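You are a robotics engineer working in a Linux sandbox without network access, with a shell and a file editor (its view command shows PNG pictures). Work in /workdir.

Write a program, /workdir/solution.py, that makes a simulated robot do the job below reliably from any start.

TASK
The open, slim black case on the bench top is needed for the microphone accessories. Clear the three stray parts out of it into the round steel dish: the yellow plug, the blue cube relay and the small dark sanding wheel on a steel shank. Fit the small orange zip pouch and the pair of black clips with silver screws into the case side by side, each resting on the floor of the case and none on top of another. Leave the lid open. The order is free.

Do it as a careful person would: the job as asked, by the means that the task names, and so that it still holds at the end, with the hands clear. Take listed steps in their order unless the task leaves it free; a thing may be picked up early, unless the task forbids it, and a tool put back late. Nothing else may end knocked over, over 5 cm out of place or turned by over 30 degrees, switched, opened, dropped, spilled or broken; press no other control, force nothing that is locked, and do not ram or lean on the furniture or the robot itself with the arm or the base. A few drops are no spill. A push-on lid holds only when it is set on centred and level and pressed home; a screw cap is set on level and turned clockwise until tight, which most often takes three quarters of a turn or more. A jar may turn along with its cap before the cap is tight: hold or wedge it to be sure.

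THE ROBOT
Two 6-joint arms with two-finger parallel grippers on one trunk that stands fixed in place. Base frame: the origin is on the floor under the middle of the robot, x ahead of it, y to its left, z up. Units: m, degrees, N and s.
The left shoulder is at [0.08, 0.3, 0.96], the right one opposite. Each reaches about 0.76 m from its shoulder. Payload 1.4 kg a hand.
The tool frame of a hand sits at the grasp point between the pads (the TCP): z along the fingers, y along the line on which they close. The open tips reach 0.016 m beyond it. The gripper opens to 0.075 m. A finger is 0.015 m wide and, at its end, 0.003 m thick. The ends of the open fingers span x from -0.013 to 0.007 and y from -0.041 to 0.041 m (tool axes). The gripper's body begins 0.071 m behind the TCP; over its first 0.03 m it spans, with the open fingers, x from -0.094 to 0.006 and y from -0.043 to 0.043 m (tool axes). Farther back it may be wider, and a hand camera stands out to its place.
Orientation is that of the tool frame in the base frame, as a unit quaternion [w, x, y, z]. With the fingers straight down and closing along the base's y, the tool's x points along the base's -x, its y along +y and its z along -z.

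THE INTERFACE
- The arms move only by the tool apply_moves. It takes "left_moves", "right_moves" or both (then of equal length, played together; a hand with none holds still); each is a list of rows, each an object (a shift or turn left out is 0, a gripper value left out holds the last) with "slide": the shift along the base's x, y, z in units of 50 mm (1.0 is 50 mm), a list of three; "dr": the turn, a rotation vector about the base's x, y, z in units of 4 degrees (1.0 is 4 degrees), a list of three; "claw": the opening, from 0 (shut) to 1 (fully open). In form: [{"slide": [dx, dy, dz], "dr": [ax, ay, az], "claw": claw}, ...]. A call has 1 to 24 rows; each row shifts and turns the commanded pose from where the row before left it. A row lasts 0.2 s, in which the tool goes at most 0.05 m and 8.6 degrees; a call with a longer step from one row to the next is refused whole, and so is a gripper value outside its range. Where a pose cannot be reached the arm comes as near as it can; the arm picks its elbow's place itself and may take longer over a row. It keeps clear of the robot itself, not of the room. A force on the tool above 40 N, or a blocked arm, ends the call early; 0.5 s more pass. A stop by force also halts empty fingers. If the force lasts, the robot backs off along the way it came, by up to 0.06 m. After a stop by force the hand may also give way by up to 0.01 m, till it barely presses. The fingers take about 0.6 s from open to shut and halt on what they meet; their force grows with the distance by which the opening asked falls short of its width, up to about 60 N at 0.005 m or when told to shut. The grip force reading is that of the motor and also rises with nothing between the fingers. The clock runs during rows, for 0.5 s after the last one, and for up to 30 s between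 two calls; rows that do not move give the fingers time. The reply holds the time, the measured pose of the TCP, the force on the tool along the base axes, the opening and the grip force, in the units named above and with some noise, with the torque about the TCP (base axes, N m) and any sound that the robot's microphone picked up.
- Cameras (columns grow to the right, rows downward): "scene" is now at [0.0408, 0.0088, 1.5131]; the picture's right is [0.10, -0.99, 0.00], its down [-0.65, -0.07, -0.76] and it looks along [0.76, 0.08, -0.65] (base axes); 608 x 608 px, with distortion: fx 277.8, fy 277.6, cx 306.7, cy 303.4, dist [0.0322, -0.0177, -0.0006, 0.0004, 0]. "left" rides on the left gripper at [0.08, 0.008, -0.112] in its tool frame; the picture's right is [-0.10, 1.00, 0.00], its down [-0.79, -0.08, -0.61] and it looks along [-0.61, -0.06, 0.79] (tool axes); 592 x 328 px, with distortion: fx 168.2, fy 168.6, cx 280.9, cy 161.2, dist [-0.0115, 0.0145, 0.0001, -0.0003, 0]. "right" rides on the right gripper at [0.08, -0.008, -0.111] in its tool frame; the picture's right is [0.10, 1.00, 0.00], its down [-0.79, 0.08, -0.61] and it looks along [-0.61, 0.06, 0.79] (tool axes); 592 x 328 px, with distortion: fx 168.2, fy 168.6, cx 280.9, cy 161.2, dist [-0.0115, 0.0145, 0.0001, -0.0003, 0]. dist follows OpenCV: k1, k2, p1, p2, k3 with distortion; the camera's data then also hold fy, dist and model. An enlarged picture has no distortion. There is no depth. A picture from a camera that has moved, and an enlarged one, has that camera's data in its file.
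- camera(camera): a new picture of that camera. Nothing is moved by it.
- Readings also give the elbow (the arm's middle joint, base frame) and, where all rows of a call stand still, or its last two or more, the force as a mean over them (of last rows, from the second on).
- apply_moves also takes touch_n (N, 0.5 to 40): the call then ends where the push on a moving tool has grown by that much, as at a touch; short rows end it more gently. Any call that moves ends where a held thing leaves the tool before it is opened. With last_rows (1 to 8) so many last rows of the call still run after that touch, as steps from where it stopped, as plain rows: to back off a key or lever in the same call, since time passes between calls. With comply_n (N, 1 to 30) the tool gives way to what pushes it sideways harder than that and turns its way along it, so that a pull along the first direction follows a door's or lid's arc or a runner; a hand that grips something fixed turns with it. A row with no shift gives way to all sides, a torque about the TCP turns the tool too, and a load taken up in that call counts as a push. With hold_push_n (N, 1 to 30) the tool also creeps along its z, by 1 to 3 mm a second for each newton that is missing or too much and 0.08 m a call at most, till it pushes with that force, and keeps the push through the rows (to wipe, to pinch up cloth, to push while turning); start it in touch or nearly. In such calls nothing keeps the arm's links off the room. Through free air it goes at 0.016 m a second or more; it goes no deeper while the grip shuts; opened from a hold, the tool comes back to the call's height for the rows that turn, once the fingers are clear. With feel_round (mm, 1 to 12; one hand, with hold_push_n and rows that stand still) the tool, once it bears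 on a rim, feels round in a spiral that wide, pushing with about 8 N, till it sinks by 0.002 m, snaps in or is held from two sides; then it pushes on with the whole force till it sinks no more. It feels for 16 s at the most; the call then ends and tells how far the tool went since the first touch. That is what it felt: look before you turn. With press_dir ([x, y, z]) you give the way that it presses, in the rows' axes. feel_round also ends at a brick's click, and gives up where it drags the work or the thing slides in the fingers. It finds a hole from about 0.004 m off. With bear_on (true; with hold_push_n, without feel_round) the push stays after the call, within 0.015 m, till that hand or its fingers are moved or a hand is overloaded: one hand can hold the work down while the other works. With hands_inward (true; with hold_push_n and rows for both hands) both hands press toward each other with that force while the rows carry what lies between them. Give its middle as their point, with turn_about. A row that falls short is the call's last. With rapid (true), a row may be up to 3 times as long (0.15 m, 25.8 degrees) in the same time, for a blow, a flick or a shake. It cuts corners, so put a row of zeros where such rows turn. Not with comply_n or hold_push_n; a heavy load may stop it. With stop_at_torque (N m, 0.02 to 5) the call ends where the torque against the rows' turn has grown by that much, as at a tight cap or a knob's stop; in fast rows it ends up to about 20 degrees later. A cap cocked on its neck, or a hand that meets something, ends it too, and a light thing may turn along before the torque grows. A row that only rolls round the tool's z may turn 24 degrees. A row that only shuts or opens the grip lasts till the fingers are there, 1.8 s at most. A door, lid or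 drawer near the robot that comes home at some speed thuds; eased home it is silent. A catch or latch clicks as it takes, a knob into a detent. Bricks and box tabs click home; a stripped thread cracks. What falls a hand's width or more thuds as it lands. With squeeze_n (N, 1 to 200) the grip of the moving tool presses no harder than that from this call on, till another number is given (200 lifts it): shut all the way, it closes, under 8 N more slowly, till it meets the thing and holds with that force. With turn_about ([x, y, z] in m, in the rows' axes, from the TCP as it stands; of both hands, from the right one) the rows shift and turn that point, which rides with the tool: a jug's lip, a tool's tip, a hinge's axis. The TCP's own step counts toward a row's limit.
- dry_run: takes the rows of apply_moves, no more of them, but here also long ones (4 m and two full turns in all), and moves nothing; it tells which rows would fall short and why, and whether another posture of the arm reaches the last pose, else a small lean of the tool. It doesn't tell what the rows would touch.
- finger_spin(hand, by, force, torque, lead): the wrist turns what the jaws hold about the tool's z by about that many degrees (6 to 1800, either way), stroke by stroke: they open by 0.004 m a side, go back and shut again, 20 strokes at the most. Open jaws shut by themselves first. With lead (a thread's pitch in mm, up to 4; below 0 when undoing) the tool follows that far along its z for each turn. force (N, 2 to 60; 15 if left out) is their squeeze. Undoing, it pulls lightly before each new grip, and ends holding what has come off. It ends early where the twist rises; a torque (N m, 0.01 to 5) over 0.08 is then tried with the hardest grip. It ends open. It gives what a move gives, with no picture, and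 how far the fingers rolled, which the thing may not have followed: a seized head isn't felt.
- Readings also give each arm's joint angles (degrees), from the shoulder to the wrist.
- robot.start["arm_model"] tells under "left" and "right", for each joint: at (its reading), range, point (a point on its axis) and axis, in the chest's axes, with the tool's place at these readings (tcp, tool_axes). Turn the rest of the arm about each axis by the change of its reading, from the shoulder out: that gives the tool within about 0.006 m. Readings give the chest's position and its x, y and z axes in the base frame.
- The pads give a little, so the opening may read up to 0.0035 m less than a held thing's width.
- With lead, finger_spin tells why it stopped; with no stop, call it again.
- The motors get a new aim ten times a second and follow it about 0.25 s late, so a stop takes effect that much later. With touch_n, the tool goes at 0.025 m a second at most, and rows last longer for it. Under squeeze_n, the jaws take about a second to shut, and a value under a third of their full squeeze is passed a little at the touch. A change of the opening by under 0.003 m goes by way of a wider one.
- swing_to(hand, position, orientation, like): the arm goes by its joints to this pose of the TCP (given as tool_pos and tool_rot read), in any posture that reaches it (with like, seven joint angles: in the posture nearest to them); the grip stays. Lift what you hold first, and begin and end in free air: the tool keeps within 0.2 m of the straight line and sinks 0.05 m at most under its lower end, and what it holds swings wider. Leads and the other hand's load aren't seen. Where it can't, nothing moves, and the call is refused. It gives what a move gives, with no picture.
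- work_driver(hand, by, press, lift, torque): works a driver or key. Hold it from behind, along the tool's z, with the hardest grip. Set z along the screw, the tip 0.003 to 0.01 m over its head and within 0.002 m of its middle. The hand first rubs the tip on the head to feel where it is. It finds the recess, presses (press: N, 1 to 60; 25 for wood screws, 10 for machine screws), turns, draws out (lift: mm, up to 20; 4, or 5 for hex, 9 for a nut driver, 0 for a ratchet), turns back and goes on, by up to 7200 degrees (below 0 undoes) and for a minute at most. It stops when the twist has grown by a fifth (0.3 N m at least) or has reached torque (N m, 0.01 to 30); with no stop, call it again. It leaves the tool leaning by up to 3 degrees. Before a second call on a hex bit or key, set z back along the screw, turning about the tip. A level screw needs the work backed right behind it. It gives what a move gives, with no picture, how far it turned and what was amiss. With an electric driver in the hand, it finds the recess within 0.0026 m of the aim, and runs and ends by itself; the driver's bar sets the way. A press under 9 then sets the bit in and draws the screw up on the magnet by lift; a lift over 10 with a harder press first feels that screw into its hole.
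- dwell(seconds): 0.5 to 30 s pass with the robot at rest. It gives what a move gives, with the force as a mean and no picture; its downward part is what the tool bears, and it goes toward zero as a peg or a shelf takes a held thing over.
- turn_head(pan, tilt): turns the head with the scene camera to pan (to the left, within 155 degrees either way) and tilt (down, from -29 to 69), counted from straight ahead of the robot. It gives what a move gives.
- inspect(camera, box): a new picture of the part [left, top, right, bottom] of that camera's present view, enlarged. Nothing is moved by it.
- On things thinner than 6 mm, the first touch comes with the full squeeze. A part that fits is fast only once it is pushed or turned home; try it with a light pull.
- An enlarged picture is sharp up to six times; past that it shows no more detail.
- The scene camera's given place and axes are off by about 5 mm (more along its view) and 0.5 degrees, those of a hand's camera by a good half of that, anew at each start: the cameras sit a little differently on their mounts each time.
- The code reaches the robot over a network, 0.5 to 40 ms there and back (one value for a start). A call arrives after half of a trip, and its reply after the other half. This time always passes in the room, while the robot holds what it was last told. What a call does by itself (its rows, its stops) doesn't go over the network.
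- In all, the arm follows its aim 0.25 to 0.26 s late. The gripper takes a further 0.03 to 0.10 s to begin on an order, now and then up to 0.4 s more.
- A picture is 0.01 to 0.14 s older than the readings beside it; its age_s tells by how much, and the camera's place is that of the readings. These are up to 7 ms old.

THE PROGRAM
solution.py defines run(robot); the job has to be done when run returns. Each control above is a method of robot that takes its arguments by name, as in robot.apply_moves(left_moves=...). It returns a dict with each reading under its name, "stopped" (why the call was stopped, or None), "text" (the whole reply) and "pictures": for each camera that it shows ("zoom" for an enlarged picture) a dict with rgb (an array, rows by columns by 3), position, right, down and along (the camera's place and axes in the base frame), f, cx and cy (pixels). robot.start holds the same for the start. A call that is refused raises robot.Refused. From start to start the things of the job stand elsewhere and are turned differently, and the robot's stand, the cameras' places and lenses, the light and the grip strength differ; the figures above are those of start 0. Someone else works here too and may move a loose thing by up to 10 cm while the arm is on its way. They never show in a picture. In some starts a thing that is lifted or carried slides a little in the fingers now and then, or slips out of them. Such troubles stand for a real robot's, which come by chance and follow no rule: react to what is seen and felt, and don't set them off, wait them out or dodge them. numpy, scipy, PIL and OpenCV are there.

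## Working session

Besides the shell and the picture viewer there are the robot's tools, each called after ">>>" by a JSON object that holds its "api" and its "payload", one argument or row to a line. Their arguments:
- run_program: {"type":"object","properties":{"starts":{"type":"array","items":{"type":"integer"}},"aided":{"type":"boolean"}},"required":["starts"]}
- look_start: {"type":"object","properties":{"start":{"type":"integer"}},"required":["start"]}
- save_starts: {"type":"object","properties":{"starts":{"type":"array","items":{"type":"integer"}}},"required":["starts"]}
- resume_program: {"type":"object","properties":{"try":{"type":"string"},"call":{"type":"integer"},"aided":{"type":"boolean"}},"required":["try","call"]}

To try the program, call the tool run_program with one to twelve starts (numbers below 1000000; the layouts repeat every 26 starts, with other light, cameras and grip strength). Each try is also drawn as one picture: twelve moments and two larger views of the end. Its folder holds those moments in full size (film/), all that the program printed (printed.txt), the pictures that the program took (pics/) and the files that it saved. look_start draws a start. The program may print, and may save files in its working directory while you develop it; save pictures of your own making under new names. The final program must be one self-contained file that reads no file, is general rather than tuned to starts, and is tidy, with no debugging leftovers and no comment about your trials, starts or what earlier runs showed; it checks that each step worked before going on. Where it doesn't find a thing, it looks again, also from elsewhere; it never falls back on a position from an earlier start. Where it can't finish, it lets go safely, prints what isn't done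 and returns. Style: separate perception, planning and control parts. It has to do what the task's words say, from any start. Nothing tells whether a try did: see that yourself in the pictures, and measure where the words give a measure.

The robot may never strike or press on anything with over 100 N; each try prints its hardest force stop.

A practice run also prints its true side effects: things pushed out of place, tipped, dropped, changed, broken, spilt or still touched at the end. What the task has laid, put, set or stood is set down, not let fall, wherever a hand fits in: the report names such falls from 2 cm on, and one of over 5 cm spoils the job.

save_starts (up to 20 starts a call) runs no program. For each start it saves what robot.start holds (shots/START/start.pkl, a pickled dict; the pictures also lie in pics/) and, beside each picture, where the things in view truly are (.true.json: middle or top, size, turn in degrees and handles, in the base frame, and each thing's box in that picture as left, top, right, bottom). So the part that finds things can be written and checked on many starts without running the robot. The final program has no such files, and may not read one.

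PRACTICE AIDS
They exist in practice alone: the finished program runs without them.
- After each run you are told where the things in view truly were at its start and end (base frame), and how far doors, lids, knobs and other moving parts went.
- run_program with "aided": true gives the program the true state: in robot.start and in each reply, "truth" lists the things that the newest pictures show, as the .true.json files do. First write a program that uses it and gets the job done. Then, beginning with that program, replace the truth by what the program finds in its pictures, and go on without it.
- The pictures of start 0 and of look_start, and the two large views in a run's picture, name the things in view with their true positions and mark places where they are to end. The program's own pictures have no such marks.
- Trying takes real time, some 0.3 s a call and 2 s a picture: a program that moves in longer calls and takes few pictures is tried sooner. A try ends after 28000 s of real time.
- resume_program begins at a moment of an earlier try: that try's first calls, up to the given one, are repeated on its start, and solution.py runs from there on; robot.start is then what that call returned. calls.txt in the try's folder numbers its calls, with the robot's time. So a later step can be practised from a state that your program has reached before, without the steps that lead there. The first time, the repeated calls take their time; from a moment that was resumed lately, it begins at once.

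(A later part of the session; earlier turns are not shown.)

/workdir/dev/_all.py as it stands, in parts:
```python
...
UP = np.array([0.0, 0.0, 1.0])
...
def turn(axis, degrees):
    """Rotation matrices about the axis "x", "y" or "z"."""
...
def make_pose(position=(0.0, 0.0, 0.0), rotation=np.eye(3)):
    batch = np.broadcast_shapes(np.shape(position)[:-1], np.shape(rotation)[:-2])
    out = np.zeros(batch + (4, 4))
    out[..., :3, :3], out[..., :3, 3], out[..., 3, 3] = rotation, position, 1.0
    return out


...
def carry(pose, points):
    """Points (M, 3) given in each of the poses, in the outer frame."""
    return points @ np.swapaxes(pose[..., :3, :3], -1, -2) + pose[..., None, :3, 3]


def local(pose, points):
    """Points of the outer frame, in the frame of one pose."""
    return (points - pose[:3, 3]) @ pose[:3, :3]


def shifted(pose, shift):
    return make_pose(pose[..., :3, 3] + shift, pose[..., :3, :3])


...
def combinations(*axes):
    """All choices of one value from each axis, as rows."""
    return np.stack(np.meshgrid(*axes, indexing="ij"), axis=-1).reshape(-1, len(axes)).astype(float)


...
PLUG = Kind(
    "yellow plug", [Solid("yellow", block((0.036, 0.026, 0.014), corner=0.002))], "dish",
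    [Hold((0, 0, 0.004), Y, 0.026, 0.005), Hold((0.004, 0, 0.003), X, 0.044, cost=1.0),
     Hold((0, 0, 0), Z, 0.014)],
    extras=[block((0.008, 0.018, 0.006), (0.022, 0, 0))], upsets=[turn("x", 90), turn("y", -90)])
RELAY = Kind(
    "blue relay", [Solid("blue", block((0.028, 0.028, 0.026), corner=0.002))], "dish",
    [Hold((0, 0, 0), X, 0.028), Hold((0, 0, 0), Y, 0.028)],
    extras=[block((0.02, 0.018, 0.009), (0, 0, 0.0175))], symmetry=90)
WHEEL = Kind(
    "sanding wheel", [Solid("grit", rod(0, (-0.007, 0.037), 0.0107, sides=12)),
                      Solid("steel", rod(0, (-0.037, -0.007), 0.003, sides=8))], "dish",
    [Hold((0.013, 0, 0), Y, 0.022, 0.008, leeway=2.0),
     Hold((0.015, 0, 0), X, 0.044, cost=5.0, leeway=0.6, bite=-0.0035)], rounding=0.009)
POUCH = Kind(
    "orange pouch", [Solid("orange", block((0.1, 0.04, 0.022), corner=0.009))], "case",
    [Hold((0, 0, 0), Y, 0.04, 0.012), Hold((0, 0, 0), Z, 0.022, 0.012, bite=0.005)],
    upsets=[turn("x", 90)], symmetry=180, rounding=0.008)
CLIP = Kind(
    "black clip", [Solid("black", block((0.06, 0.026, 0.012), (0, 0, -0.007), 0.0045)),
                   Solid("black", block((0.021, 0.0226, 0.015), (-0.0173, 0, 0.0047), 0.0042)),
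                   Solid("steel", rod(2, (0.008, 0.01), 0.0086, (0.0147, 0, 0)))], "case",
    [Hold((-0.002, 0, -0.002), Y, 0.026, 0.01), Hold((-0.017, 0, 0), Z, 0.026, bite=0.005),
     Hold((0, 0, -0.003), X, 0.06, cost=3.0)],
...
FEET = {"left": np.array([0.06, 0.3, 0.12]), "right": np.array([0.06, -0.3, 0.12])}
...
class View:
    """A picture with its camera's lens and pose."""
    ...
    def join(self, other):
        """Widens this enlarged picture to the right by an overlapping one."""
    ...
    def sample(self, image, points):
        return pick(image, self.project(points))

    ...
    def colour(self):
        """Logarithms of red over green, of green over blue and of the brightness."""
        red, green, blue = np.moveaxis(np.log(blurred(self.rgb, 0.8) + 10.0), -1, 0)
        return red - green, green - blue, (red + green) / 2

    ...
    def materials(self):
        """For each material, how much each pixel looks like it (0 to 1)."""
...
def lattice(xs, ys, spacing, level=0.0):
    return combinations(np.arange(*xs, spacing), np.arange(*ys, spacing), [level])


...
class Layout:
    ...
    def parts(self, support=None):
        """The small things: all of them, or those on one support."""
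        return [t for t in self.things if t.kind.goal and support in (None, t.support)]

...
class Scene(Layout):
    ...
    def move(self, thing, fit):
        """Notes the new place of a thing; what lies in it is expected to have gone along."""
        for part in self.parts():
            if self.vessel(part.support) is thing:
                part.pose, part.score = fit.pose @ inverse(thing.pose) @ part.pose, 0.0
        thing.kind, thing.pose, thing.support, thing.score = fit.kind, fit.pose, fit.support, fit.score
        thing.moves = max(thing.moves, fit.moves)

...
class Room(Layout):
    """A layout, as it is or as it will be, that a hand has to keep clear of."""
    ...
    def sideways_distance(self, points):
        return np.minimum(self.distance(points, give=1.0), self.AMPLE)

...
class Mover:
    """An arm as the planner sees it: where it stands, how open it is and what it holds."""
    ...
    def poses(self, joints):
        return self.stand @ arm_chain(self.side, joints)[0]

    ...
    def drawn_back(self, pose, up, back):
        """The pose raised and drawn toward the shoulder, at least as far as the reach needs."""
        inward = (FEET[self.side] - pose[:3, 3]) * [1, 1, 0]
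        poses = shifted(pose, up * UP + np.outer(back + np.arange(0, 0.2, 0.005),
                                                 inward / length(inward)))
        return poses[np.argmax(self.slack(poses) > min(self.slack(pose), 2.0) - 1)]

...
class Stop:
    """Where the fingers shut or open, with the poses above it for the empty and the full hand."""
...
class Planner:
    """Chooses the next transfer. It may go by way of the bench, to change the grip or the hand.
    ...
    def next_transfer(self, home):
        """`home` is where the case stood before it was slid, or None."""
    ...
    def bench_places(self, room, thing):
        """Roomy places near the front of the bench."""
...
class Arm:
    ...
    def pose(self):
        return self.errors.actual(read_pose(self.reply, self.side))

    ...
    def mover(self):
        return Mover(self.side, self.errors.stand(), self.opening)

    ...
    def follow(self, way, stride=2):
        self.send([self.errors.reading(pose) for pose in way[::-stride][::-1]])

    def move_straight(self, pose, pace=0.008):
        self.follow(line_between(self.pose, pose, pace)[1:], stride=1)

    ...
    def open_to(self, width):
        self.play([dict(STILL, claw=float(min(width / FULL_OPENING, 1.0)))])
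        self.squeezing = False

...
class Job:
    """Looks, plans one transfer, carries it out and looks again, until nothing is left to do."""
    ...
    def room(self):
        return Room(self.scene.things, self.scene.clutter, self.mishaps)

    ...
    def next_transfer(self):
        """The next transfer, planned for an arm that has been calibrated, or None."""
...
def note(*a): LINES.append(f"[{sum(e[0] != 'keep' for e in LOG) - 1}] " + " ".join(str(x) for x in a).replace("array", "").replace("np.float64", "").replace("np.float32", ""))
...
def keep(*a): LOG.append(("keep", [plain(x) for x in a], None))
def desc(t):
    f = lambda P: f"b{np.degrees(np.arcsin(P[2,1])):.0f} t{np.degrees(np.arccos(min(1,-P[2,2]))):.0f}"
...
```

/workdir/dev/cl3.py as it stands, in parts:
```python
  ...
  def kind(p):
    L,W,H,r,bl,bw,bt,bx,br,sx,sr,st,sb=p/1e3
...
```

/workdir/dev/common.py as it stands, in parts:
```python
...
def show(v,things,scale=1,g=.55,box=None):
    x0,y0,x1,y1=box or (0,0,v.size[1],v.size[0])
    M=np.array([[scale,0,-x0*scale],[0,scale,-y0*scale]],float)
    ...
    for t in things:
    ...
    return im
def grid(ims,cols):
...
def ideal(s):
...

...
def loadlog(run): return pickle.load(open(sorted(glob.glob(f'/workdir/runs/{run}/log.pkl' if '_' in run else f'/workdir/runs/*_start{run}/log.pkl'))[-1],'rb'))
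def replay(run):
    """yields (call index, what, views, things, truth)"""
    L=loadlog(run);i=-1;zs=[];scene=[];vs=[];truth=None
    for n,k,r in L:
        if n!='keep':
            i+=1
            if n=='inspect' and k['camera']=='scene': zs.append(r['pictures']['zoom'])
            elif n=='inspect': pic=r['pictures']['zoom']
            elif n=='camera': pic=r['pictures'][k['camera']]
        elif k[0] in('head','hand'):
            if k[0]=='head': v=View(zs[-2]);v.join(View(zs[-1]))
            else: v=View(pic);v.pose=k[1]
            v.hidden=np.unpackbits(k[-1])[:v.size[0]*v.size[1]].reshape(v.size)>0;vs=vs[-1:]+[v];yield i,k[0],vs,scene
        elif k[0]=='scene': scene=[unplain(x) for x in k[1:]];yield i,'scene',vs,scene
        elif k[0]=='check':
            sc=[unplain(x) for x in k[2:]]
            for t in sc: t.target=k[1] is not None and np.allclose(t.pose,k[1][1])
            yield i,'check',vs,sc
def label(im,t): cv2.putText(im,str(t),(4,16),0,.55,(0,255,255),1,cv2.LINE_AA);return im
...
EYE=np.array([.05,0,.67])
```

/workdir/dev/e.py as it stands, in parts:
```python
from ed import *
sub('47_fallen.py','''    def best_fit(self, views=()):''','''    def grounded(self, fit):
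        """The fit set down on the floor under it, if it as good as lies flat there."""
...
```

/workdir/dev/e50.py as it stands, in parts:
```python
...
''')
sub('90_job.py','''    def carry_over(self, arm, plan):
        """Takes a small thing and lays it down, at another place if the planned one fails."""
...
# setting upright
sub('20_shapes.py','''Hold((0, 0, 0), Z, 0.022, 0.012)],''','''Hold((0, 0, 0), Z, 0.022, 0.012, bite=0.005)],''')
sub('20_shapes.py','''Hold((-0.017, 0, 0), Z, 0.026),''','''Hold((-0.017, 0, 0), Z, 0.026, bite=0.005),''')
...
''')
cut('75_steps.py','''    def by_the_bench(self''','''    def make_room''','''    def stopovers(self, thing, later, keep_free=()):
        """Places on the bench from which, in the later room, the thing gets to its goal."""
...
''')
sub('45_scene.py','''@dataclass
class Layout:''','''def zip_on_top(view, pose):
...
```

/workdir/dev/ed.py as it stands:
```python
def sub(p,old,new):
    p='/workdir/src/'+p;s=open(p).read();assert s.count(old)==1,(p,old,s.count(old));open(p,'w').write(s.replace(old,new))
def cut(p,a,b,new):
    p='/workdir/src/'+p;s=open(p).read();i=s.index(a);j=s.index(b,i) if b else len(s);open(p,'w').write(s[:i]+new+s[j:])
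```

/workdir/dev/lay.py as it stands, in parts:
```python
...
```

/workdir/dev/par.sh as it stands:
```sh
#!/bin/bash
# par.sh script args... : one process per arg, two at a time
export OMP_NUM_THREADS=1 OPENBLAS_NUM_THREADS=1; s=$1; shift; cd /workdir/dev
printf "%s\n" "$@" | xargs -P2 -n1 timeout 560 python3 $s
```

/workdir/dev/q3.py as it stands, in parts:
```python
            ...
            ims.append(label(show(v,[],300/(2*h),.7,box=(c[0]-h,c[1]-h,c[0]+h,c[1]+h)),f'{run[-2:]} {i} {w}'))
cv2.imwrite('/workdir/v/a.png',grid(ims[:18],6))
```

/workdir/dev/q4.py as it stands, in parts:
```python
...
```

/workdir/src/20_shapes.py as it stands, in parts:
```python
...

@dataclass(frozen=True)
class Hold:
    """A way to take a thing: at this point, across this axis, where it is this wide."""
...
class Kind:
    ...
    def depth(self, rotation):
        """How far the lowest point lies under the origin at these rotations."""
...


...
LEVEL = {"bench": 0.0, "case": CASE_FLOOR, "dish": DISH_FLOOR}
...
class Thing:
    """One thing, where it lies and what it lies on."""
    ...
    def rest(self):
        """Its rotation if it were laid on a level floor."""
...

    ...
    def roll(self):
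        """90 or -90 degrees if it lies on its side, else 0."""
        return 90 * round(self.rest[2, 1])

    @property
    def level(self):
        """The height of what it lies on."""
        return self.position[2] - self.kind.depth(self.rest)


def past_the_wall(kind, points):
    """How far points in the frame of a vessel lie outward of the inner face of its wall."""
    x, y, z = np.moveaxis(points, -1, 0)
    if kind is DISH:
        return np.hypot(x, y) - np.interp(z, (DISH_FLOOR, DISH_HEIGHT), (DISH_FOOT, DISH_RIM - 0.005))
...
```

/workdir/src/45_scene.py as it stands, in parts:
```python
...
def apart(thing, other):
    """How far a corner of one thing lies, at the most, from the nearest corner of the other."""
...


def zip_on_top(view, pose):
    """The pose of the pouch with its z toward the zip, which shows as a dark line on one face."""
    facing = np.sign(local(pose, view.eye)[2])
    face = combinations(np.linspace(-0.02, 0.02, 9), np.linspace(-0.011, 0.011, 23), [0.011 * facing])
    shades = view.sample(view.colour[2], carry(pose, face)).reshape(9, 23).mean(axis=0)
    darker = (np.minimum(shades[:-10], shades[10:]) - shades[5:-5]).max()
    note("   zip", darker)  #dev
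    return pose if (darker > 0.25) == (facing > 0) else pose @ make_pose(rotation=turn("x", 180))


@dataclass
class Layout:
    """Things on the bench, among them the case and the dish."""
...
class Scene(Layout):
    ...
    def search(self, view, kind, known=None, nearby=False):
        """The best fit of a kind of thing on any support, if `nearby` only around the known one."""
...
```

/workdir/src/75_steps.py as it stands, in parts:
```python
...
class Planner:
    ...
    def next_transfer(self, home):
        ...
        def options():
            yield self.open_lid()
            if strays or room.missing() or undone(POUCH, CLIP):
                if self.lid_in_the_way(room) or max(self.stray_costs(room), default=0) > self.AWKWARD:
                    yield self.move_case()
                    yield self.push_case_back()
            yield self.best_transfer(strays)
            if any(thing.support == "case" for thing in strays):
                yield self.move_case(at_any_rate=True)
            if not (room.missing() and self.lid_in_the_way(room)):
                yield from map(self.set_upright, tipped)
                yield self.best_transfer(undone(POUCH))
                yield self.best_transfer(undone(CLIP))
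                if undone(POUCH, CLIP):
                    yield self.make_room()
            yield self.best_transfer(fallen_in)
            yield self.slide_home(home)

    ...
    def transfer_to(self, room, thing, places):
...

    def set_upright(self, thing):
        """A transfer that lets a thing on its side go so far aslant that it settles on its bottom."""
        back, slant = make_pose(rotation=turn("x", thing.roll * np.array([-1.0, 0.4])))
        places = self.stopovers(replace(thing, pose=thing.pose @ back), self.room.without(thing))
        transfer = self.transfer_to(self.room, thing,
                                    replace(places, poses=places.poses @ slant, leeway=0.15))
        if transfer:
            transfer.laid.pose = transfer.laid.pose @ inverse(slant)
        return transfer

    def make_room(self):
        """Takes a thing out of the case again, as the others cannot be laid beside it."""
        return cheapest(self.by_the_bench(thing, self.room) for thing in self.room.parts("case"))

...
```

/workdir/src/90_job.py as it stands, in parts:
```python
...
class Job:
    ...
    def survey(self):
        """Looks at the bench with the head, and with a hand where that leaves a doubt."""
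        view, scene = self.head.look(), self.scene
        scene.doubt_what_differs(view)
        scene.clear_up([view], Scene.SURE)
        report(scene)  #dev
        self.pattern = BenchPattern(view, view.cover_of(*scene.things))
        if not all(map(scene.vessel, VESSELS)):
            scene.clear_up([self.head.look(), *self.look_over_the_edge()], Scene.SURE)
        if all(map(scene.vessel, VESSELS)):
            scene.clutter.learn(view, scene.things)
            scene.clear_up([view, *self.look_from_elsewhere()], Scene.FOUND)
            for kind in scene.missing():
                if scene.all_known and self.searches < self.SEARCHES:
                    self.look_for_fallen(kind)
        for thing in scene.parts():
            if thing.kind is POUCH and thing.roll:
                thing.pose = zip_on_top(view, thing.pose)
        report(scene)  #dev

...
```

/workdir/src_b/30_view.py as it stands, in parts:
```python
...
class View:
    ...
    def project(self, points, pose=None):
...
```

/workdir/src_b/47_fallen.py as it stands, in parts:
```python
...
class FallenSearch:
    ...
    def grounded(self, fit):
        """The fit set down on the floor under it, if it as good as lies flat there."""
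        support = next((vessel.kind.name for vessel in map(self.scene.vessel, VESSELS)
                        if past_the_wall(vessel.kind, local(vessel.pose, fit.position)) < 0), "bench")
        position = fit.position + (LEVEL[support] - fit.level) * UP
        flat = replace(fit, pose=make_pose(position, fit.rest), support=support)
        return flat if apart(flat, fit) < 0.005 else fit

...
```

```bash
cd /workdir/dev && cat > e51.py <<'E'
from ed import *
sub('20_shapes.py','''        return self.position[2] - self.kind.depth(self.rest)
''','''        return self.position[2] - self.kind.depth(self.rest)

    def flat_on(self, support):
        """The thing as it would settle on this floor."""
        position = self.position + (LEVEL[support] - self.level) * UP
        return replace(self, pose=make_pose(position, self.rest), support=support)
''')
sub('47_fallen.py','''        position = fit.position + (LEVEL[support] - fit.level) * UP
        flat = replace(fit, pose=make_pose(position, fit.rest), support=support)
''','''        flat = fit.flat_on(support)
''')
cut('75_steps.py','''        transfer = self.transfer_to(self.room, thing,
                                    replace(places''','''    def make_room''','''        poses = places.poses @ slant
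        poses[:, 2, 3] = thing.kind.depth(poses[:, :3, :3])
        transfer = self.transfer_to(self.room, thing, replace(places, poses=poses, leeway=0.15))
        return transfer and replace(transfer, laid=transfer.laid.flat_on("bench"))

''')
E
python3 e51.py; ./par.sh q4.py 019_start12:214 019_start16:184 019_start4:122 019_start4:247 | grep pouch
```

```text
019_start16 pouch>bench(515,295) l 4.8+7.3 [b20 t22 w22|b53 t54] [ 0.   -0.    1.    0.01] [-0.03  0.59  0.8   0.02] 2
019_start16 pouch>case(660,142) l 0.8+2.8 [b0 t40 w40|b15 t44] [ 0.   -0.    1.    0.03] [-0.03 -0.25  0.97  0.03] 1
019_start12 pouch>bench(508,360) l 0.3+7.4 [b5 t7 w22|b-54 t54] [-0.    0.    1.    0.01] [-0.02 -0.59  0.81  0.02] 2
019_start12 pouch>case(673,307) l 0.6+3.2 [b-0 t35 w40|b-13 t40] [-0.    0.    1.    0.03] [-0.06  0.23  0.97  0.03] 1
019_start4 pouch>bench(523,218) l 5.3+6.4 [b-20 t20 w22|b-54 t54] [0.   0.   1.   0.01] [-0.03  0.59  0.81  0.02] 2
019_start4 pouch>case(650,239) l 0.3+2.8 [b-5 t7 w40|b-20 t20] [-0.    0.    1.    0.03] [-0.02 -0.34  0.94  0.03] 1
019_start4 pouch>bench(519,332) l 5.3+6.8 [b-20 t20 w22|b-54 t54] [-0.    0.    1.    0.01] [-0.01  0.59  0.81  0.02] 2
019_start4 pouch>case(648,170) l 0.8+2.4 [b-0 t40 w40|b13 t40] [0.   0.   1.   0.03] [ 0.02 -0.22  0.98  0.03] 1
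```

```bash
cd /workdir && grep -o "\(clip\|pouch\):[a-z]([-0-9,]*U)[0-9.]*" runs/01[0-9]_start*/notes.txt | sort | uniq -c | awk '{print $2}' | cut -c6- | sed 's/.notes.txt//' | tr '\n' ' '; cat > dev/tip.py <<'E'

MODE = "tip" if np.random.default_rng().random() < 0.6 else "drop"; TIPPED = set(); _next = Planner.next_transfer
def _tip(self, home):
    for kind in (POUCH, CLIP):
        things = [t for t in self.room.parts("bench") if t.kind is kind]
        if MODE != "tip" or kind in TIPPED or not things: continue
        thing = things[0]; places = self.bench_places(self.room, thing)
        for lift in (0.004, 0.01, 0.02, 0.03):
            poses = places.poses @ make_pose(rotation=turn("x", np.random.default_rng().choice([-72, 72])))
            poses[:, 2, 3] = kind.depth(poses[:, :3, :3]) + lift; LEVEL["bench"] = lift
            t = self.transfer_to(self.room, thing, replace(places, poses=poses, leeway=0.1)); LEVEL["bench"] = 0.0
            if t:
                t = replace(t, laid=t.laid.flat_on("bench")); t.tip = True; return t
    return _next(self, home)
Planner.next_transfer = _tip
TWO = [(PLUG, RELAY, WHEEL)[np.random.default_rng().integers(3)], (POUCH, CLIP)[np.random.default_rng().integers(2)]]
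_lay = Job.lay_down; _carry = Job.carry_over
def _carry_over(self, arm, plan):
    _carry(self, arm, plan)
    if getattr(plan, "tip", False) and plan.laid in self.scene.things:
        TIPPED.add(plan.thing.kind); self.scene.things.remove(plan.laid); note("DROP tipped", plan.laid.pose[2])
def _drop(self, arm, plan):
    if MODE != "drop" or plan.laid.support == "bench" or plan.thing.kind not in TWO: return _lay(self, arm, plan)
    TWO.remove(plan.thing.kind)
    way = replace(arm.mover, load=plan.load).way(self.room, arm.aim, plan.release.above_full)
    if way is None: return _lay(self, arm, plan)
    mid = (way @ plan.grip.in_hand)[:, :3, 3] * [1, 1, 0] + [0, 0, 0.029]
    ok = np.flatnonzero(self.room.sideways_distance(mid) < 0.8 * plan.thing.kind.radius)
    k = np.random.default_rng().choice(ok) if len(ok) else len(way) - 1
    arm.follow(way[:k + 1]); arm.open_to(0.07); note("DROP", plan.thing.kind.name, mid[k] * 1e3)
    arm.move_straight(arm.mover.drawn_back(arm.pose, 0.03, 0.0))
    plan.release = Stop(arm.pose, 0.07, 0.0, arm.pose, arm.pose)
Job.lay_down = _drop; Job.carry_over = _carry_over
E
cat > dev/q7.py <<'E'
from common import *
exec(open('tip.py').read());MODE='tip'
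rng=np.random.default_rng(0)
for s in map(int,sys.argv[1:]):
    S=ideal(s)
    for _ in range(14):
        t=Planner([Mover(k,make_pose()) for k in FEET],Room(S.things,S.clutter),EYE,rng).next_transfer(None)
        if t is None: break
        if getattr(t,'tip',0): TIPPED.add(t.thing.kind);t.laid.moves=0
        print(s,desc(t),t.laid.roll,round(t.release.pose[2,3]*1e3))
        if not t.thing.kind.goal: S.move(t.thing,t.laid)
        else: S.things.remove(t.thing);S.things.append(t.laid)
E
dev/par.sh q7.py 4 8 | sort -s -k1,1
```

```text
010_start9:clip:b(656,32,89U)0.35 013_start16:pouch:b(571,307,72U)0.47 013_start22:clip:b(551,204,90U)0.00 013_start22:clip:b(553,201,-92U)0.50 013_start22:clip:c(622,353,-176U)0.26 013_start22:clip:c(632,359,-174U)0.00 013_start22:clip:c(632,359,-174U)0.33 013_start22:clip:c(633,345,-174U)0.00 013_start22:clip:c(634,347,-175U)0.17 013_start22:clip:c(635,338,-174U)0.00 013_start22:clip:c(635,338,-174U)0.15 013_start22:clip:c(637,358,-175U)0.14 013_start22:clip:c(639,346,-174U)0.00 013_start22:clip:c(664,361,-175U)0.17 013_start22:clip:c(673,365,-177U)0.00 013_start22:clip:c(680,365,-179U)0.28 013_start22:clip:c(684,144,-3U)0.36 013_start22:clip:c(702,175,91U)0.00 013_start22:clip:c(702,175,91U)0.23 013_start22:clip:c(702,180,98U)0.00 013_start22:clip:c(705,176,100U)0.44 013_start22:clip:c(712,209,-84U)0.00 013_start22:clip:c(712,209,-84U)0.44 013_start22:clip:c(713,211,98U)0.00 013_start22:clip:c(713,211,98U)0.27 013_start22:clip:c(715,206,-83U)0.00 013_start22:clip:c(715,206,-83U)0.36 013_start22:clip:c(715,210,90U)0.32 013_start22:clip:c(717,210,97U)0.38 013_start22:clip:c(718,210,96U)0.00 013_start3:clip:c(679,355,175U)0.30 013_start3:clip:r(535,265,115U)0.27 013_start3:clip:r(537,263,116U)0.25 013_start3:clip:r(741,475,100U)0.28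 013_start3:clip:r(744,474,100U)0.27 013_start3:clip:r(744,474,105U)0.28 013_start3:clip:r(744,474,105U)0.29 013_start3:clip:r(745,474,104U)0.29 013_start3:pouch:r(545,299,29U)0.39 013_start3:pouch:r(554,304,29U)0.39 013_start3:pouch:r(554,304,29U)0.40 018_start12:clip:b(549,341,130U)0.32 018_start12:pouch:b(592,241,142U)0.40 018_start16:clip:b(586,264,-106U)0.18 018_start16:clip:c(663,280,164U)0.47 018_start16:clip:c(683,284,163U)0.43 018_start16:clip:c(683,286,158U)0.49 018_start16:clip:c(684,287,-21U)0.00 018_start16:clip:c(684,287,-21U)0.43 018_start16:clip:c(685,290,162U)0.00 018_start16:clip:c(685,290,162U)0.43 018_start16:clip:c(685,291,158U)0.00 018_start16:clip:c(685,295,157U)0.46 018_start16:clip:c(686,298,-21U)0.48 018_start16:clip:c(686,299,157U)0.00 018_start16:clip:c(686,301,157U)0.49 018_start16:clip:c(686,302,157U)0.00 018_start16:clip:c(687,286,163U)0.00 018_start16:clip:c(687,293,159U)0.00 018_start16:clip:c(687,293,159U)0.48 018_start16:clip:c(687,296,-19U)0.25 018_start16:clip:c(687,301,158U)0.00 018_start16:clip:c(687,301,158U)0.53 018_start16:clip:c(687,302,157U)0.51 018_start16:clip:c(689,299,-22U)0.00 018_start16:clip:c(689,299,-22U)0.43 018_start16:clip:c(689,300,-22U)0.00 018_start16:clip:c(690,299,-20U)0.00 018_start16:clip:c(694,297,158U)0.00 018_start16:clip:c(694,297,158U)0.33 018_start16:clip:c(720,298,-32U)0.00 018_start16:clip:c(720,298,-32U)0.41 018_start16:clip:c(722,297,149U)0.00 018_start16:clip:c(722,300,149U)0.22 018_start16:clip:c(734,298,9U)0.18 018_start16:clip:c(734,300,10U)0.19 018_start22:clip:c(622,197,-64U)0.40 018_start22:clip:c(623,239,156U)0.26 018_start22:clip:c(638,362,27U)0.36 018_start22:clip:c(651,168,1U)0.00 018_start22:clip:c(652,144,-3U)0.21 018_start22:clip:c(653,180,1U)0.26 018_start22:clip:c(655,231,15U)0.35 018_start22:clip:c(659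,167,3U)0.23 018_start22:clip:c(662,158,6U)0.21 018_start22:clip:c(663,144,-179U)0.26 018_start22:clip:c(671,159,7U)0.24 018_start22:clip:c(672,238,17U)0.26 018_start22:clip:c(674,147,6U)0.21 018_start22:clip:c(674,147,6U)0.23 018_start22:clip:c(674,148,6U)0.20 018_start22:clip:c(674,158,9U)0.23 018_start22:clip:c(674,159,7U)0.22 018_start22:clip:c(682,226,16U)0.26 018_start22:clip:c(683,242,10U)0.26 018_start22:clip:c(691,199,-173U)0.28 018_start22:clip:c(691,205,9U)0.31 018_start22:clip:c(696,205,9U)0.21 018_start22:clip:c(699,206,-171U)0.28 018_start22:clip:c(699,206,-172U)0.29 018_start22:pouch:b(577,281,102U)0.00 018_start22:pouch:b(577,281,102U)0.30 018_start3:clip:c(671,356,176U)0.00 018_start3:clip:c(671,356,176U)0.28 018_start3:clip:c(671,359,176U)0.00 018_start3:clip:c(671,359,176U)0.32 018_start3:clip:c(676,355,175U)0.29 019_start12:clip:c(652,146,173U)0.37 019_start12:clip:c(655,150,-8U)0.28 019_start12:clip:c(670,246,-1U)0.31 019_start12:pouch:b(577,352,77U)0.43 019_start12:pouch:c(674,319,55U)0.50 019_start16:pouch:c(649,267,76U)0.63 019_start16:pouch:c(654,250,71U)0.64 019_start4:pouch:c(628,242,87U)0.58 019_start4:pouch:c(649,259,98U)0.59 019_start8:clip:c(557,26,65U)0.33 019_start8:clip:r(513,-121,-146U)0.12 019_start8:clip:r(539,19,-103U)0.10 019_start8:clip:r(658,128,-67U)0.11 4 pouch>bench(511,340) l 0.3+0.8 [b5 t7 w40|b-72 t72] 90 47
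4  clip>bench(546,126) l 3.5+0.1 [b0 t25 w60|b-0 t48] -90 24
4 relay>dish(579,-51) l 1.3+1.3 [b0 t40 w28|b-3 t42] 0 36
4  plug>dish(616,-59) l 2.1+3.6 [b0 t40 w44|b-4 t47] 0 37
4 wheel>dish(637,-83) l 8.5+2.2 [b0 t45 w44|b2 t55] 0 42
4 pouch>bench(489,114) l 0.0+7.4 [b0 t5 w22|b-54 t54] 0 25
4  clip>bench(545,277) l 0.5+5.8 [b5 t16 w26|b-54 t58] 0 26
4 pouch>case(661,162) l 0.8+2.5 [b0 t40 w40|b12 t42] 0 35
4  clip>case(657,291) l 0.6+1.3 [b0 t35 w26|b2 t37] 0 34
4  clip>case(656,243) l 0.6+0.4 [b-0 t35 w26|b-1 t36] 0 34
8 pouch>bench(526,276) l 1.1+1.1 [b0 t45 w40|b-71 t74] 90 47
8  clip>bench(528,60) l 3.5+0.4 [b0 t30 w60|b-0 t38] -90 27
8 relay>dish(552,-155) l 1.3+3.6 [b0 t40 w28|b4 t52] 0 37
8  plug>bench(529,-36) l 1.7+5.3 [b0 t30 w44|b-1 t30] 0 20
8  plug>dish(576,-188) r 1.3+1.4 [b0 t25 w44|b1 t25] 0 37
8 wheel>dish(523,-144) l 8.2+4.3 [b0 t40 w44|b-7 t44] 0 46
8 pouch>bench(512,367) l 0.0+7.2 [b-0 t10 w22|b54 t55] 0 25
8  clip>bench(526,-25) l 0.3+5.6 [b0 t25 w26|b-54 t61] 0 26
8 pouch>case(664,180) l 0.8+2.7 [b0 t40 w40|b10 t44] 0 36
8  clip>case(651,105) l 0.6+1.7 [b0 t35 w26|b6 t40] 0 35
8  clip>case(663,294) l 0.6+1.2 [b-0 t35 w26|b-4 t37] 0 34
```

```bash
cd /workdir/dev && cat > e52.py <<'E'
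from ed import *
sub('20_shapes.py','''        """90 or -90 degrees if it lies on its side, else 0."""
        return 90 * round(self.rest[2, 1])
''','''        """How far it has rolled over about its length: 0, 90, -90 or 180 degrees."""
        return round(np.degrees(np.arctan2(*map(round, self.rest[2, 1:]))))
''')
sub('75_steps.py','''        """A transfer that lets a thing on its side go so far aslant that it settles on its bottom."""
        back, slant = make_pose(rotation=turn("x", thing.roll * np.array([-1.0, 0.4])))
''','''        """A transfer that rolls a tipped thing back by a quarter turn. It is set down on an edge,
        so far aslant that it settles the rest of the way."""
        angles = np.sign(thing.roll) * np.array([-90, 18 if thing.roll == 180 else 36])
        back, slant = make_pose(rotation=turn("x", angles))
''')
sub('75_steps.py','def set_upright','def roll_back');sub('75_steps.py','self.set_upright','self.roll_back')
cut('45_scene.py','def zip_on_top','@dataclass\nclass Layout','''def zip_on_top(view, pose):
    """The pose of the pouch with its z toward the zip, which shows as a dark line on one face."""
    facing = np.sign(local(pose, view.eye)[2])
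    face = carry(pose, lattice((-0.02, 0.0205), (-0.011, 0.0115), 0.001, 0.011 * facing))
    shades = view.sample(view.colour[2], face).reshape(-1, 23).mean(axis=0)
    zipped = (np.minimum(shades[:-10], shades[10:]) - shades[5:-5]).max() > 0.2
    plain = not zipped and view.sample(view.materials["orange"], face).mean() > 0.7
    keep("zip", (np.minimum(shades[:-10], shades[10:]) - shades[5:-5]).max(), view.sample(view.materials["orange"], face).mean())  #dev
    return pose @ make_pose(rotation=turn("x", 180 * (plain if facing > 0 else zipped)))


''')
sub('90_job.py','thing.kind is POUCH and thing.roll:','thing.kind is POUCH and thing.score:')
E
python3 e52.py; cat > q8.py <<'E'
from common import *
run=sys.argv[1];o=[];last=None
for i,w,vs,sc in replay(run):
    if w=='head': hv=vs[-1]
    if w=='scene':
        P=[t for t in sc if t.kind is POUCH and t.score]
        if P and (last is None or apart(P[0],last)>0.002):
            last=P[0];p=zip_on_top(hv,P[0].pose);a=LOG[-1][1];o.append(f"{P[0].support[0]}{a[1]:.1f}/{a[2]:.1f}:{Thing(POUCH,p).roll}")
print(run,*o)
E
./par.sh q8.py $(cd ../runs; ls -d 01[0-9]_start*/log.pkl | cut -d/ -f1) 2>&1 | cut -c1-200
```

```text
010_start2 b1.8/0.8:0 c1.7/0.8:0
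010_start1 b1.6/0.9:0 c1.5/0.9:0
010_start4 b1.7/0.8:0 b1.6/0.8:0 b1.7/0.8:0 c1.7/0.8:0
010_start6 b1.7/0.9:0 b1.7/0.9:0 b1.8/0.8:0 c1.6/0.8:0 c1.5/0.9:0
010_start8 b1.5/0.9:0 c1.5/0.9:0
011_start13 b0.9/0.9:0 b0.5/0.8:0 c1.5/0.9:0 c1.5/0.9:0
010_start9 b1.8/0.9:0 b1.7/0.8:0 c1.7/0.8:0 b1.7/0.9:0 c1.7/0.8:0 b1.6/0.9:0 c1.7/0.8:0 b1.7/0.9:0 c1.7/0.8:0 c1.7/0.8:0
011_start5 b1.7/0.8:0 b1.8/0.9:0
011_start15 b1.6/0.9:0 b1.5/0.9:0 c1.5/0.9:0 c1.5/0.9:0 c1.5/0.9:0 c-0.1/0.0:0 c-0.0/0.0:0
011_start7 b1.6/0.9:0 c1.5/0.9:0
012_start31 b1.6/0.9:0 b1.5/0.9:0 c1.7/0.9:0 c1.7/0.9:0 c-0.1/0.0:0
012_start35 b1.5/0.8:0 c-0.0/1.0:180
012_start36 b1.8/0.8:0 b2.0/0.8:0 b1.9/0.8:0 b1.9/0.8:0 c-0.1/0.0:0 c-0.1/0.0:0 c-0.1/0.0:0
012_start41 b1.8/0.8:0 b1.7/0.8:0 c1.8/0.8:0 c1.7/0.8:0 c-0.3/0.6:0
012_start50 b1.5/0.9:0 b1.7/0.9:0 c1.7/0.9:0 c1.6/0.9:0 c1.5/0.9:0
013_start16 b1.7/0.8:0 b1.6/0.8:-90 c-0.0/1.0:180
013_start3 b1.7/0.8:0 r0.1/0.7:0 r0.1/0.7:0 b0.1/0.6:0 b0.1/0.6:0 b0.1/0.7:0
013_start22 b-0.0/0.9:180 c-0.1/1.0:180 c-0.0/0.9:180 c-0.0/0.9:180 c1.4/0.9:0 c-0.0/0.9:180 c-0.0/0.9:180 c-0.0/0.9:180 c1.6/0.8:0
014_start3
016_start52 b1.7/0.9:0 c-0.0/1.0:180
016_start59 b1.6/0.9:0 c1.5/0.8:0
016_start70 b1.7/0.8:0 c1.7/0.8:0
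016_start62 b1.6/0.9:0 b1.5/0.9:0 b1.5/0.9:0 c1.6/0.9:0 c-0.1/0.0:0
016_start72 b1.7/0.9:0 b1.9/0.9:0 c1.6/0.9:0 c-0.1/0.0:0
016_start75 b1.8/0.8:0 c1.8/0.8:0
018_start1059 b0.8/0.7:0 c-0.0/0.3:0
016_start77 b1.7/0.9:0 b1.7/0.9:0 b1.6/0.9:0 c1.6/0.9:0 c1.7/0.9:0
018_start12 b1.6/0.9:0 r0.2/0.5:0 b0.2/0.5:0 b-0.0/0.6:0 b0.2/0.4:0 b-0.1/0.8:90
018_start16 b1.8/0.8:0 b-0.0/1.0:180 c-0.0/1.0:180 c-0.0/1.0:180 c-0.0/1.0:180 c-0.0/1.0:180 c-0.0/1.0:180 c-0.0/1.0:180 c-0.0/1.0:180 c-0.0/1.0:180 c-0.0/1.0:180
018_start3 b1.7/0.8:0 r0.1/0.6:0 b0.1/0.5:0
018_start22 b-0.0/0.9:180 b-0.2/0.7:90 b-0.0/0.8:180 c1.1/0.8:0 c1.3/0.8:0 c-0.0/0.9:180 c-0.0/0.9:180 c0.1/0.8:180 c0.3/0.8:0 c0.5/0.8:0
019_start12 b1.6/0.9:0 b1.4/0.8:-90 c1.0/0.9:-90
018_start36 b1.8/0.8:0 b1.8/0.8:0 c1.8/0.8:0 c-0.1/0.0:0 c1.8/0.8:0 c-0.1/0.0:0
019_start16 b1.8/0.8:0 c-0.0/1.0:90 c-0.0/1.0:90
019_start3 b1.7/0.8:0 r1.9/0.8:0 c1.7/0.8:0 c1.7/0.8:0 c1.7/0.8:0
019_start4 b1.7/0.8:0 c-0.1/0.8:90 c-0.0/0.8:90
019_start6 b1.6/0.9:0 c1.6/0.8:0 c1.6/0.8:0
019_start8 b1.5/0.9:0 b1.6/0.9:0
```

```bash
cd /workdir/dev && cat > q9.py <<'E'
from common import *
ims=[]
for run in ('012_start35','016_start52','018_start22','018_start16','013_start16','018_start1059','011_start13'):
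  last=None;n=0
  for i,w,vs,sc in replay(run):
    if w=='head': v=vs[-1]
    if w=='scene':
        P=[t for t in sc if t.kind is POUCH and t.score]
        if P and (last is None or apart(P[0],last)>0.002):
            last=P[0];p=zip_on_top(v,P[0].pose);a=LOG[-1][1]
            if a[1]<1 and n<3:
                n+=1;px=v.project(carry(P[0].pose,POUCH.corners));c=px.mean(0);h=np.ptp(px,axis=0).max()*.7
                ims.append(label(show(v,[P[0]],300/(2*h),.9,box=(c[0]-h,c[1]-h,c[0]+h,c[1]+h)),f'{run} {i} {a[1]:.1f}'))
cv2.imwrite('/workdir/v/a.png',grid(ims[:18],6))
E
timeout 500 python3 q9.py; sed -n 125,160p ../src/30_view.py
```

```text
        return red - green, green - blue, (red + green) / 2

    @cached_property
    def edges(self):
        """Sharp edges as vectors of twice their angle, of a length that saturates at one."""
        image = np.sqrt(self.rgb + np.float32(4.0))
        (dx, dy), (wide_x, wide_y) = (
            [cv2.Sobel(blurred(image, sigma), cv2.CV_32F, *order, scale=0.125)
             for order in ((1, 0), (0, 1))] for sigma in (0.8, 3.0))
        a, b = (dx * dx - dy * dy).mean(axis=2), (2 * dx * dy).mean(axis=2)
        power = np.hypot(a, b) + 1e-9
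        softness = np.clip((dx * wide_x + dy * wide_y).mean(axis=2) / power, 0.0, 1.0)
        strength = power * (1 - softness) ** 2
        return np.dstack([a, b]) * (strength**0.7 / (strength**0.7 + 0.04) / power)[..., None]

    def soft_edges(self, sigma):
        """The edges, widened by about so many pixels."""
        sigma = 1.4 ** round(np.log(max(sigma, 0.7)) / np.log(1.4))
        if sigma not in self.softened:
            self.softened[sigma] = blurred(self.edges, sigma)
        return self.softened[sigma]

    def edge_fit(self, pixels, facing, sigma):
        """How well edges run through these pixels (rows, N, 2) in the N given directions."""
        seen = pick(self.soft_edges(sigma), pixels)
        return seen[..., 0] * facing[:, 0] + seen[..., 1] * facing[:, 1]

    @cached_property
    def bench_colour(self):
        red, yellow, light = self.colour
        brown = (red > 0.2) & (red < 0.7) & (yellow > 0.1) & (yellow < red + 0.2) & (light > 3.7)
        if brown.sum() < 500:
            return np.array([0.35, 0.38, np.percentile(light, 90)])
        return np.array([np.median(channel[brown]) for channel in self.colour])

    @cached_property
```

View /workdir/v/a.png

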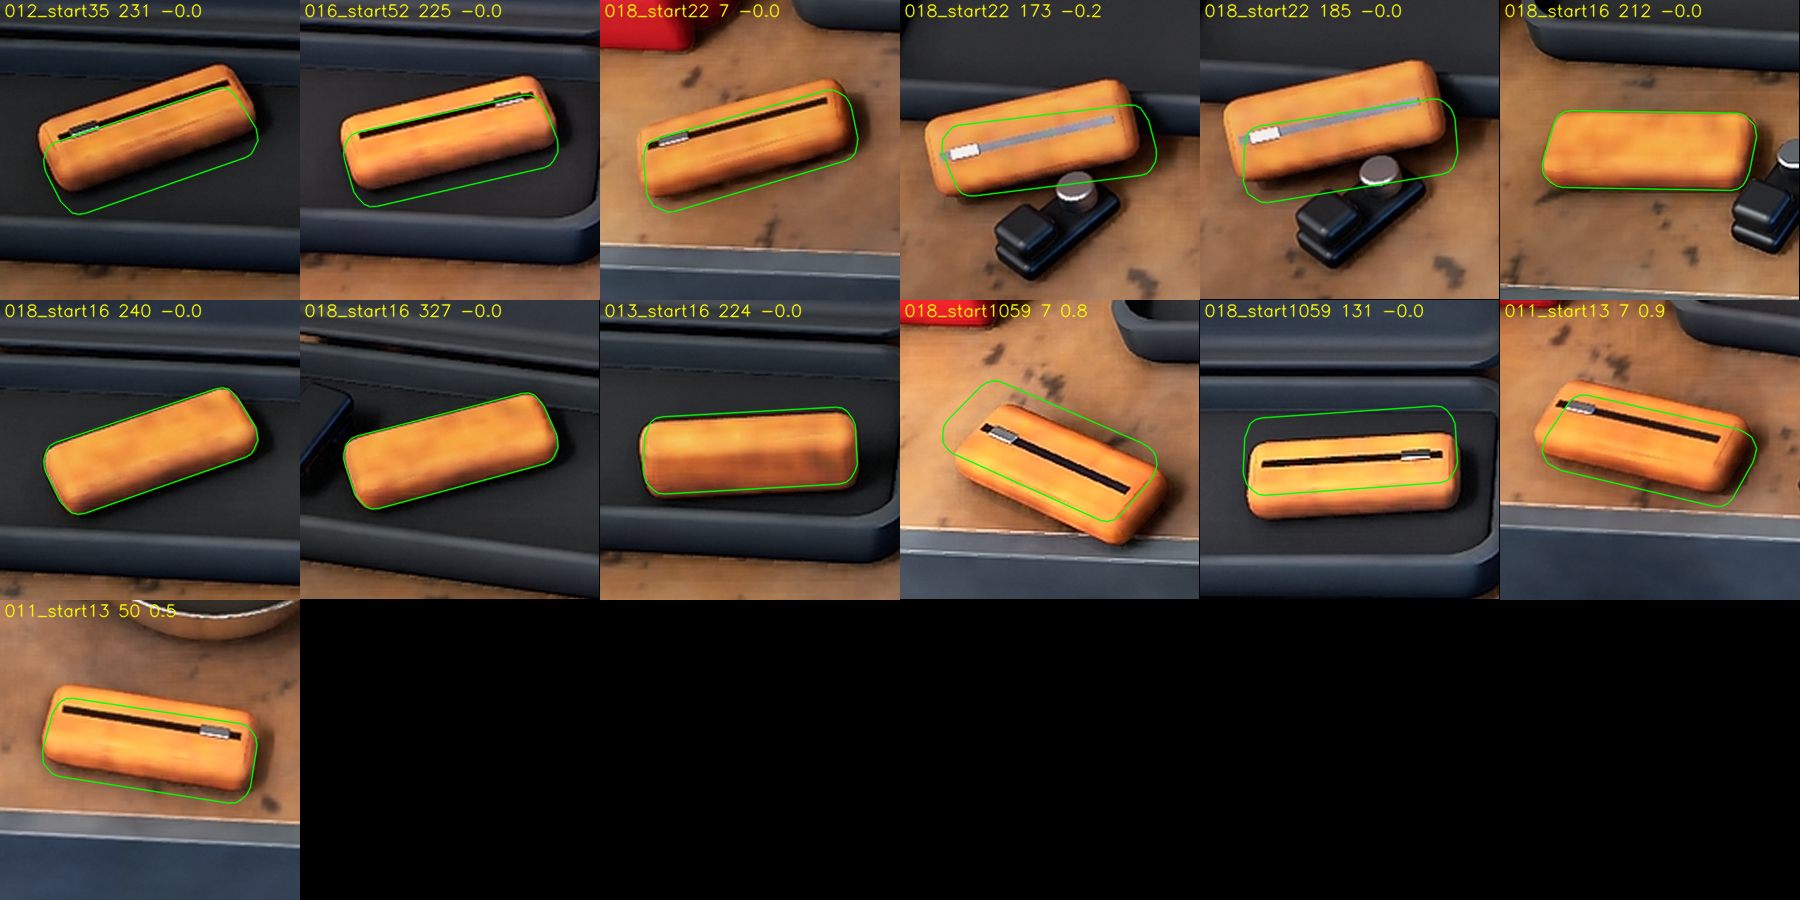

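```bash
cd /workdir/dev && python3 - <<'E'
s=open('common.py').read()
s=s.replace("v=View(zs[-2]);v.join(View(zs[-1]))\n            else","v=View(zs[-2]);v.join(View(zs[-1]));v.pose=shifted(v.pose,lift*UP)\n            else")
s=s.replace("L=loadlog(run);i=-1;","L=loadlog(run);m=re.search(r'LIFT (\\S+)',open(f'/workdir/runs/{run}/notes.txt').read());lift=float(m.group(1))/1e3 if m else 0;i=-1;")
open('common.py','w').write(s)
from ed import *
cut('45_scene.py','def zip_on_top','@dataclass\nclass Layout','''def zip_on_top(view, pose):
    """The pose of the pouch with its z toward the zip, which parts the orange of one face."""
    facing = np.sign(local(pose, view.eye)[2])
    face = combinations(np.linspace(-0.02, 0.02, 9), np.linspace(-0.016, 0.016, 33), [0.011 * facing])
    orange = view.sample(view.materials["orange"], carry(pose, face)).reshape(9, 33).mean(axis=0)
    zipped = (np.minimum(orange[:-12], orange[12:]) - orange[6:-6]).max() > 0.4
    keep("zip", (np.minimum(orange[:-12], orange[12:]) - orange[6:-6]).max(), orange.min())  #dev
    wrong = orange.min() > 0.7 if facing > 0 else zipped
    return pose @ make_pose(rotation=turn("x", 180 * wrong))


''')
E
./par.sh q8.py $(cd ../runs; ls -d 01[1-9]_start*/log.pkl | cut -d/ -f1) 2>&1 | cut -c1-200
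```

```text
011_start13 b1.0/0.0:0 b1.0/0.0:0 c1.0/0.0:0 c1.0/0.0:0
011_start15 b1.0/0.0:0 b1.0/0.0:0 c1.0/0.0:0 c1.0/0.0:0 c1.0/0.0:0 c0.0/0.0:0 c0.0/0.0:0
011_start5 b1.0/0.0:0 b1.0/0.0:0
011_start7 b1.0/0.0:0 c0.9/0.1:0
012_start35 b1.0/0.0:0 c1.0/0.0:0
012_start31 b1.0/0.0:0 b1.0/0.0:0 c1.0/0.0:0 c0.9/0.1:0 c0.0/0.0:0
012_start36 b1.0/0.0:0 b1.0/0.0:0 b1.0/0.0:0 b1.0/0.0:0 c0.0/0.0:0 c0.0/0.0:0 c0.0/0.0:0
012_start41 b1.0/0.0:0 b1.0/0.0:0 c1.0/0.0:0 c1.0/0.0:0 c0.4/0.0:0
013_start16 b1.0/0.0:0 b1.0/0.0:-90 c0.1/0.0:0
012_start50 b0.9/0.1:0 b1.0/0.0:0 c1.0/0.0:0 c1.0/0.0:0 c1.0/0.0:0
013_start22 b0.9/0.1:0 c0.0/0.0:0 c1.0/0.0:0 c1.0/0.0:0 c1.0/0.0:0 c1.0/0.0:0 c1.0/0.0:0 c0.9/0.1:0 c0.2/0.0:0
013_start3 b1.0/0.0:0 r0.9/0.0:0 r0.9/0.0:0 b0.8/0.0:0 b0.9/0.0:0 b1.0/0.0:0
014_start3
016_start52 b1.0/0.0:0 c1.0/0.0:0
016_start59 b1.0/0.0:0 c0.9/0.0:0
016_start70 b1.0/0.0:0 c1.0/0.0:0
016_start62 b1.0/0.0:0 b1.0/0.0:0 b1.0/0.0:0 c1.0/0.0:0 c0.0/0.0:0
016_start75 b1.0/0.0:0 c1.0/0.0:0
016_start72 b1.0/0.0:0 b1.0/0.0:0 c1.0/0.0:0 c0.0/0.0:0
018_start1059 b1.0/0.0:0 c0.7/0.0:0
016_start77 b1.0/0.0:0 b0.9/0.0:0 b1.0/0.0:0 c1.0/0.0:0 c1.0/0.0:0
018_start12 b1.0/0.0:0 r0.8/0.0:0 b0.7/0.0:0 b0.1/0.1:0 b0.7/0.0:0 b-0.0/0.5:90
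018_start16 b1.0/0.0:0 b0.0/0.7:180 c0.0/0.0:0 c0.0/0.0:0 c0.0/0.0:0 c0.0/0.0:0 c0.0/0.0:0 c0.0/0.0:0 c0.0/0.0:0 c0.0/0.0:0 c0.0/0.0:0
018_start3 b1.0/0.0:0 r0.9/0.0:0 b0.7/0.0:0
018_start22 b0.9/0.1:0 b0.0/0.0:90 b0.8/0.0:0 c1.0/0.0:0 c0.9/0.1:0 c1.0/0.0:0 c1.0/0.0:0 c0.9/0.1:0 c1.0/0.0:0 c1.0/0.0:0
018_start36 b1.0/0.0:0 b1.0/0.0:0 c1.0/0.0:0 c0.0/0.0:0 c1.0/0.0:0 c0.0/0.0:0
019_start12 b1.0/0.0:0 b1.0/0.0:-90 c0.8/0.2:-90
019_start16 b1.0/0.0:0 c0.0/0.0:90 c0.0/0.0:90
019_start3 b1.0/0.0:0 r1.0/0.0:0 c1.0/0.0:0 c1.0/0.0:0 c1.0/0.0:0
019_start4 b1.0/0.0:0 c0.0/0.0:90 c0.0/0.0:90
019_start6 b1.0/0.0:0 c1.0/0.0:0 c1.0/0.0:0
019_start8 b1.0/0.0:0 b1.0/0.0:0
```

```bash
cd /workdir/dev && python3 - <<'E'
from ed import *
sub('45_scene.py','orange.min())  #dev','orange[6:-6].min())  #dev')
sub('45_scene.py','''    wrong = orange.min() > 0.7 if facing > 0 else zipped
    return pose @ make_pose(rotation=turn("x", 180 * wrong))
''','''    plain = not zipped and orange[6:-6].min() > 0.7
    return pose @ make_pose(rotation=turn("x", 180 * (plain if facing > 0 else zipped)))
''')
E
./par.sh q8.py $(cd ../runs; ls -d 01[1-9]_start*/log.pkl | cut -d/ -f1) 2>&1 | grep ":180\|90" | cut -c1-200; cd ..; python3 build.py dev/tip.py
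```

```text
013_start16 b1.0/0.0:0 b1.0/0.0:-90 c0.1/0.9:180
018_start12 b1.0/0.0:0 r0.8/0.0:0 b0.7/0.0:0 b0.1/0.2:0 b0.7/0.0:0 b-0.0/0.8:90
018_start16 b1.0/0.0:0 b0.0/1.0:180 c0.0/1.0:180 c0.0/1.0:180 c0.0/1.0:180 c0.0/1.0:180 c0.0/1.0:180 c0.0/1.0:180 c0.0/1.0:180 c0.0/1.0:180 c0.0/1.0:180
018_start22 b0.9/0.1:0 b0.0/0.6:90 b0.8/0.0:0 c1.0/0.0:0 c0.9/0.1:0 c1.0/0.0:0 c1.0/0.0:0 c0.9/0.1:0 c1.0/0.0:0 c1.0/0.0:0
019_start12 b1.0/0.0:0 b1.0/0.0:-90 c0.8/0.2:-90
019_start16 b1.0/0.0:0 c0.0/0.9:90 c0.0/1.0:90
019_start4 b1.0/0.0:0 c0.0/0.7:90 c0.0/0.7:90
2672 lines
```

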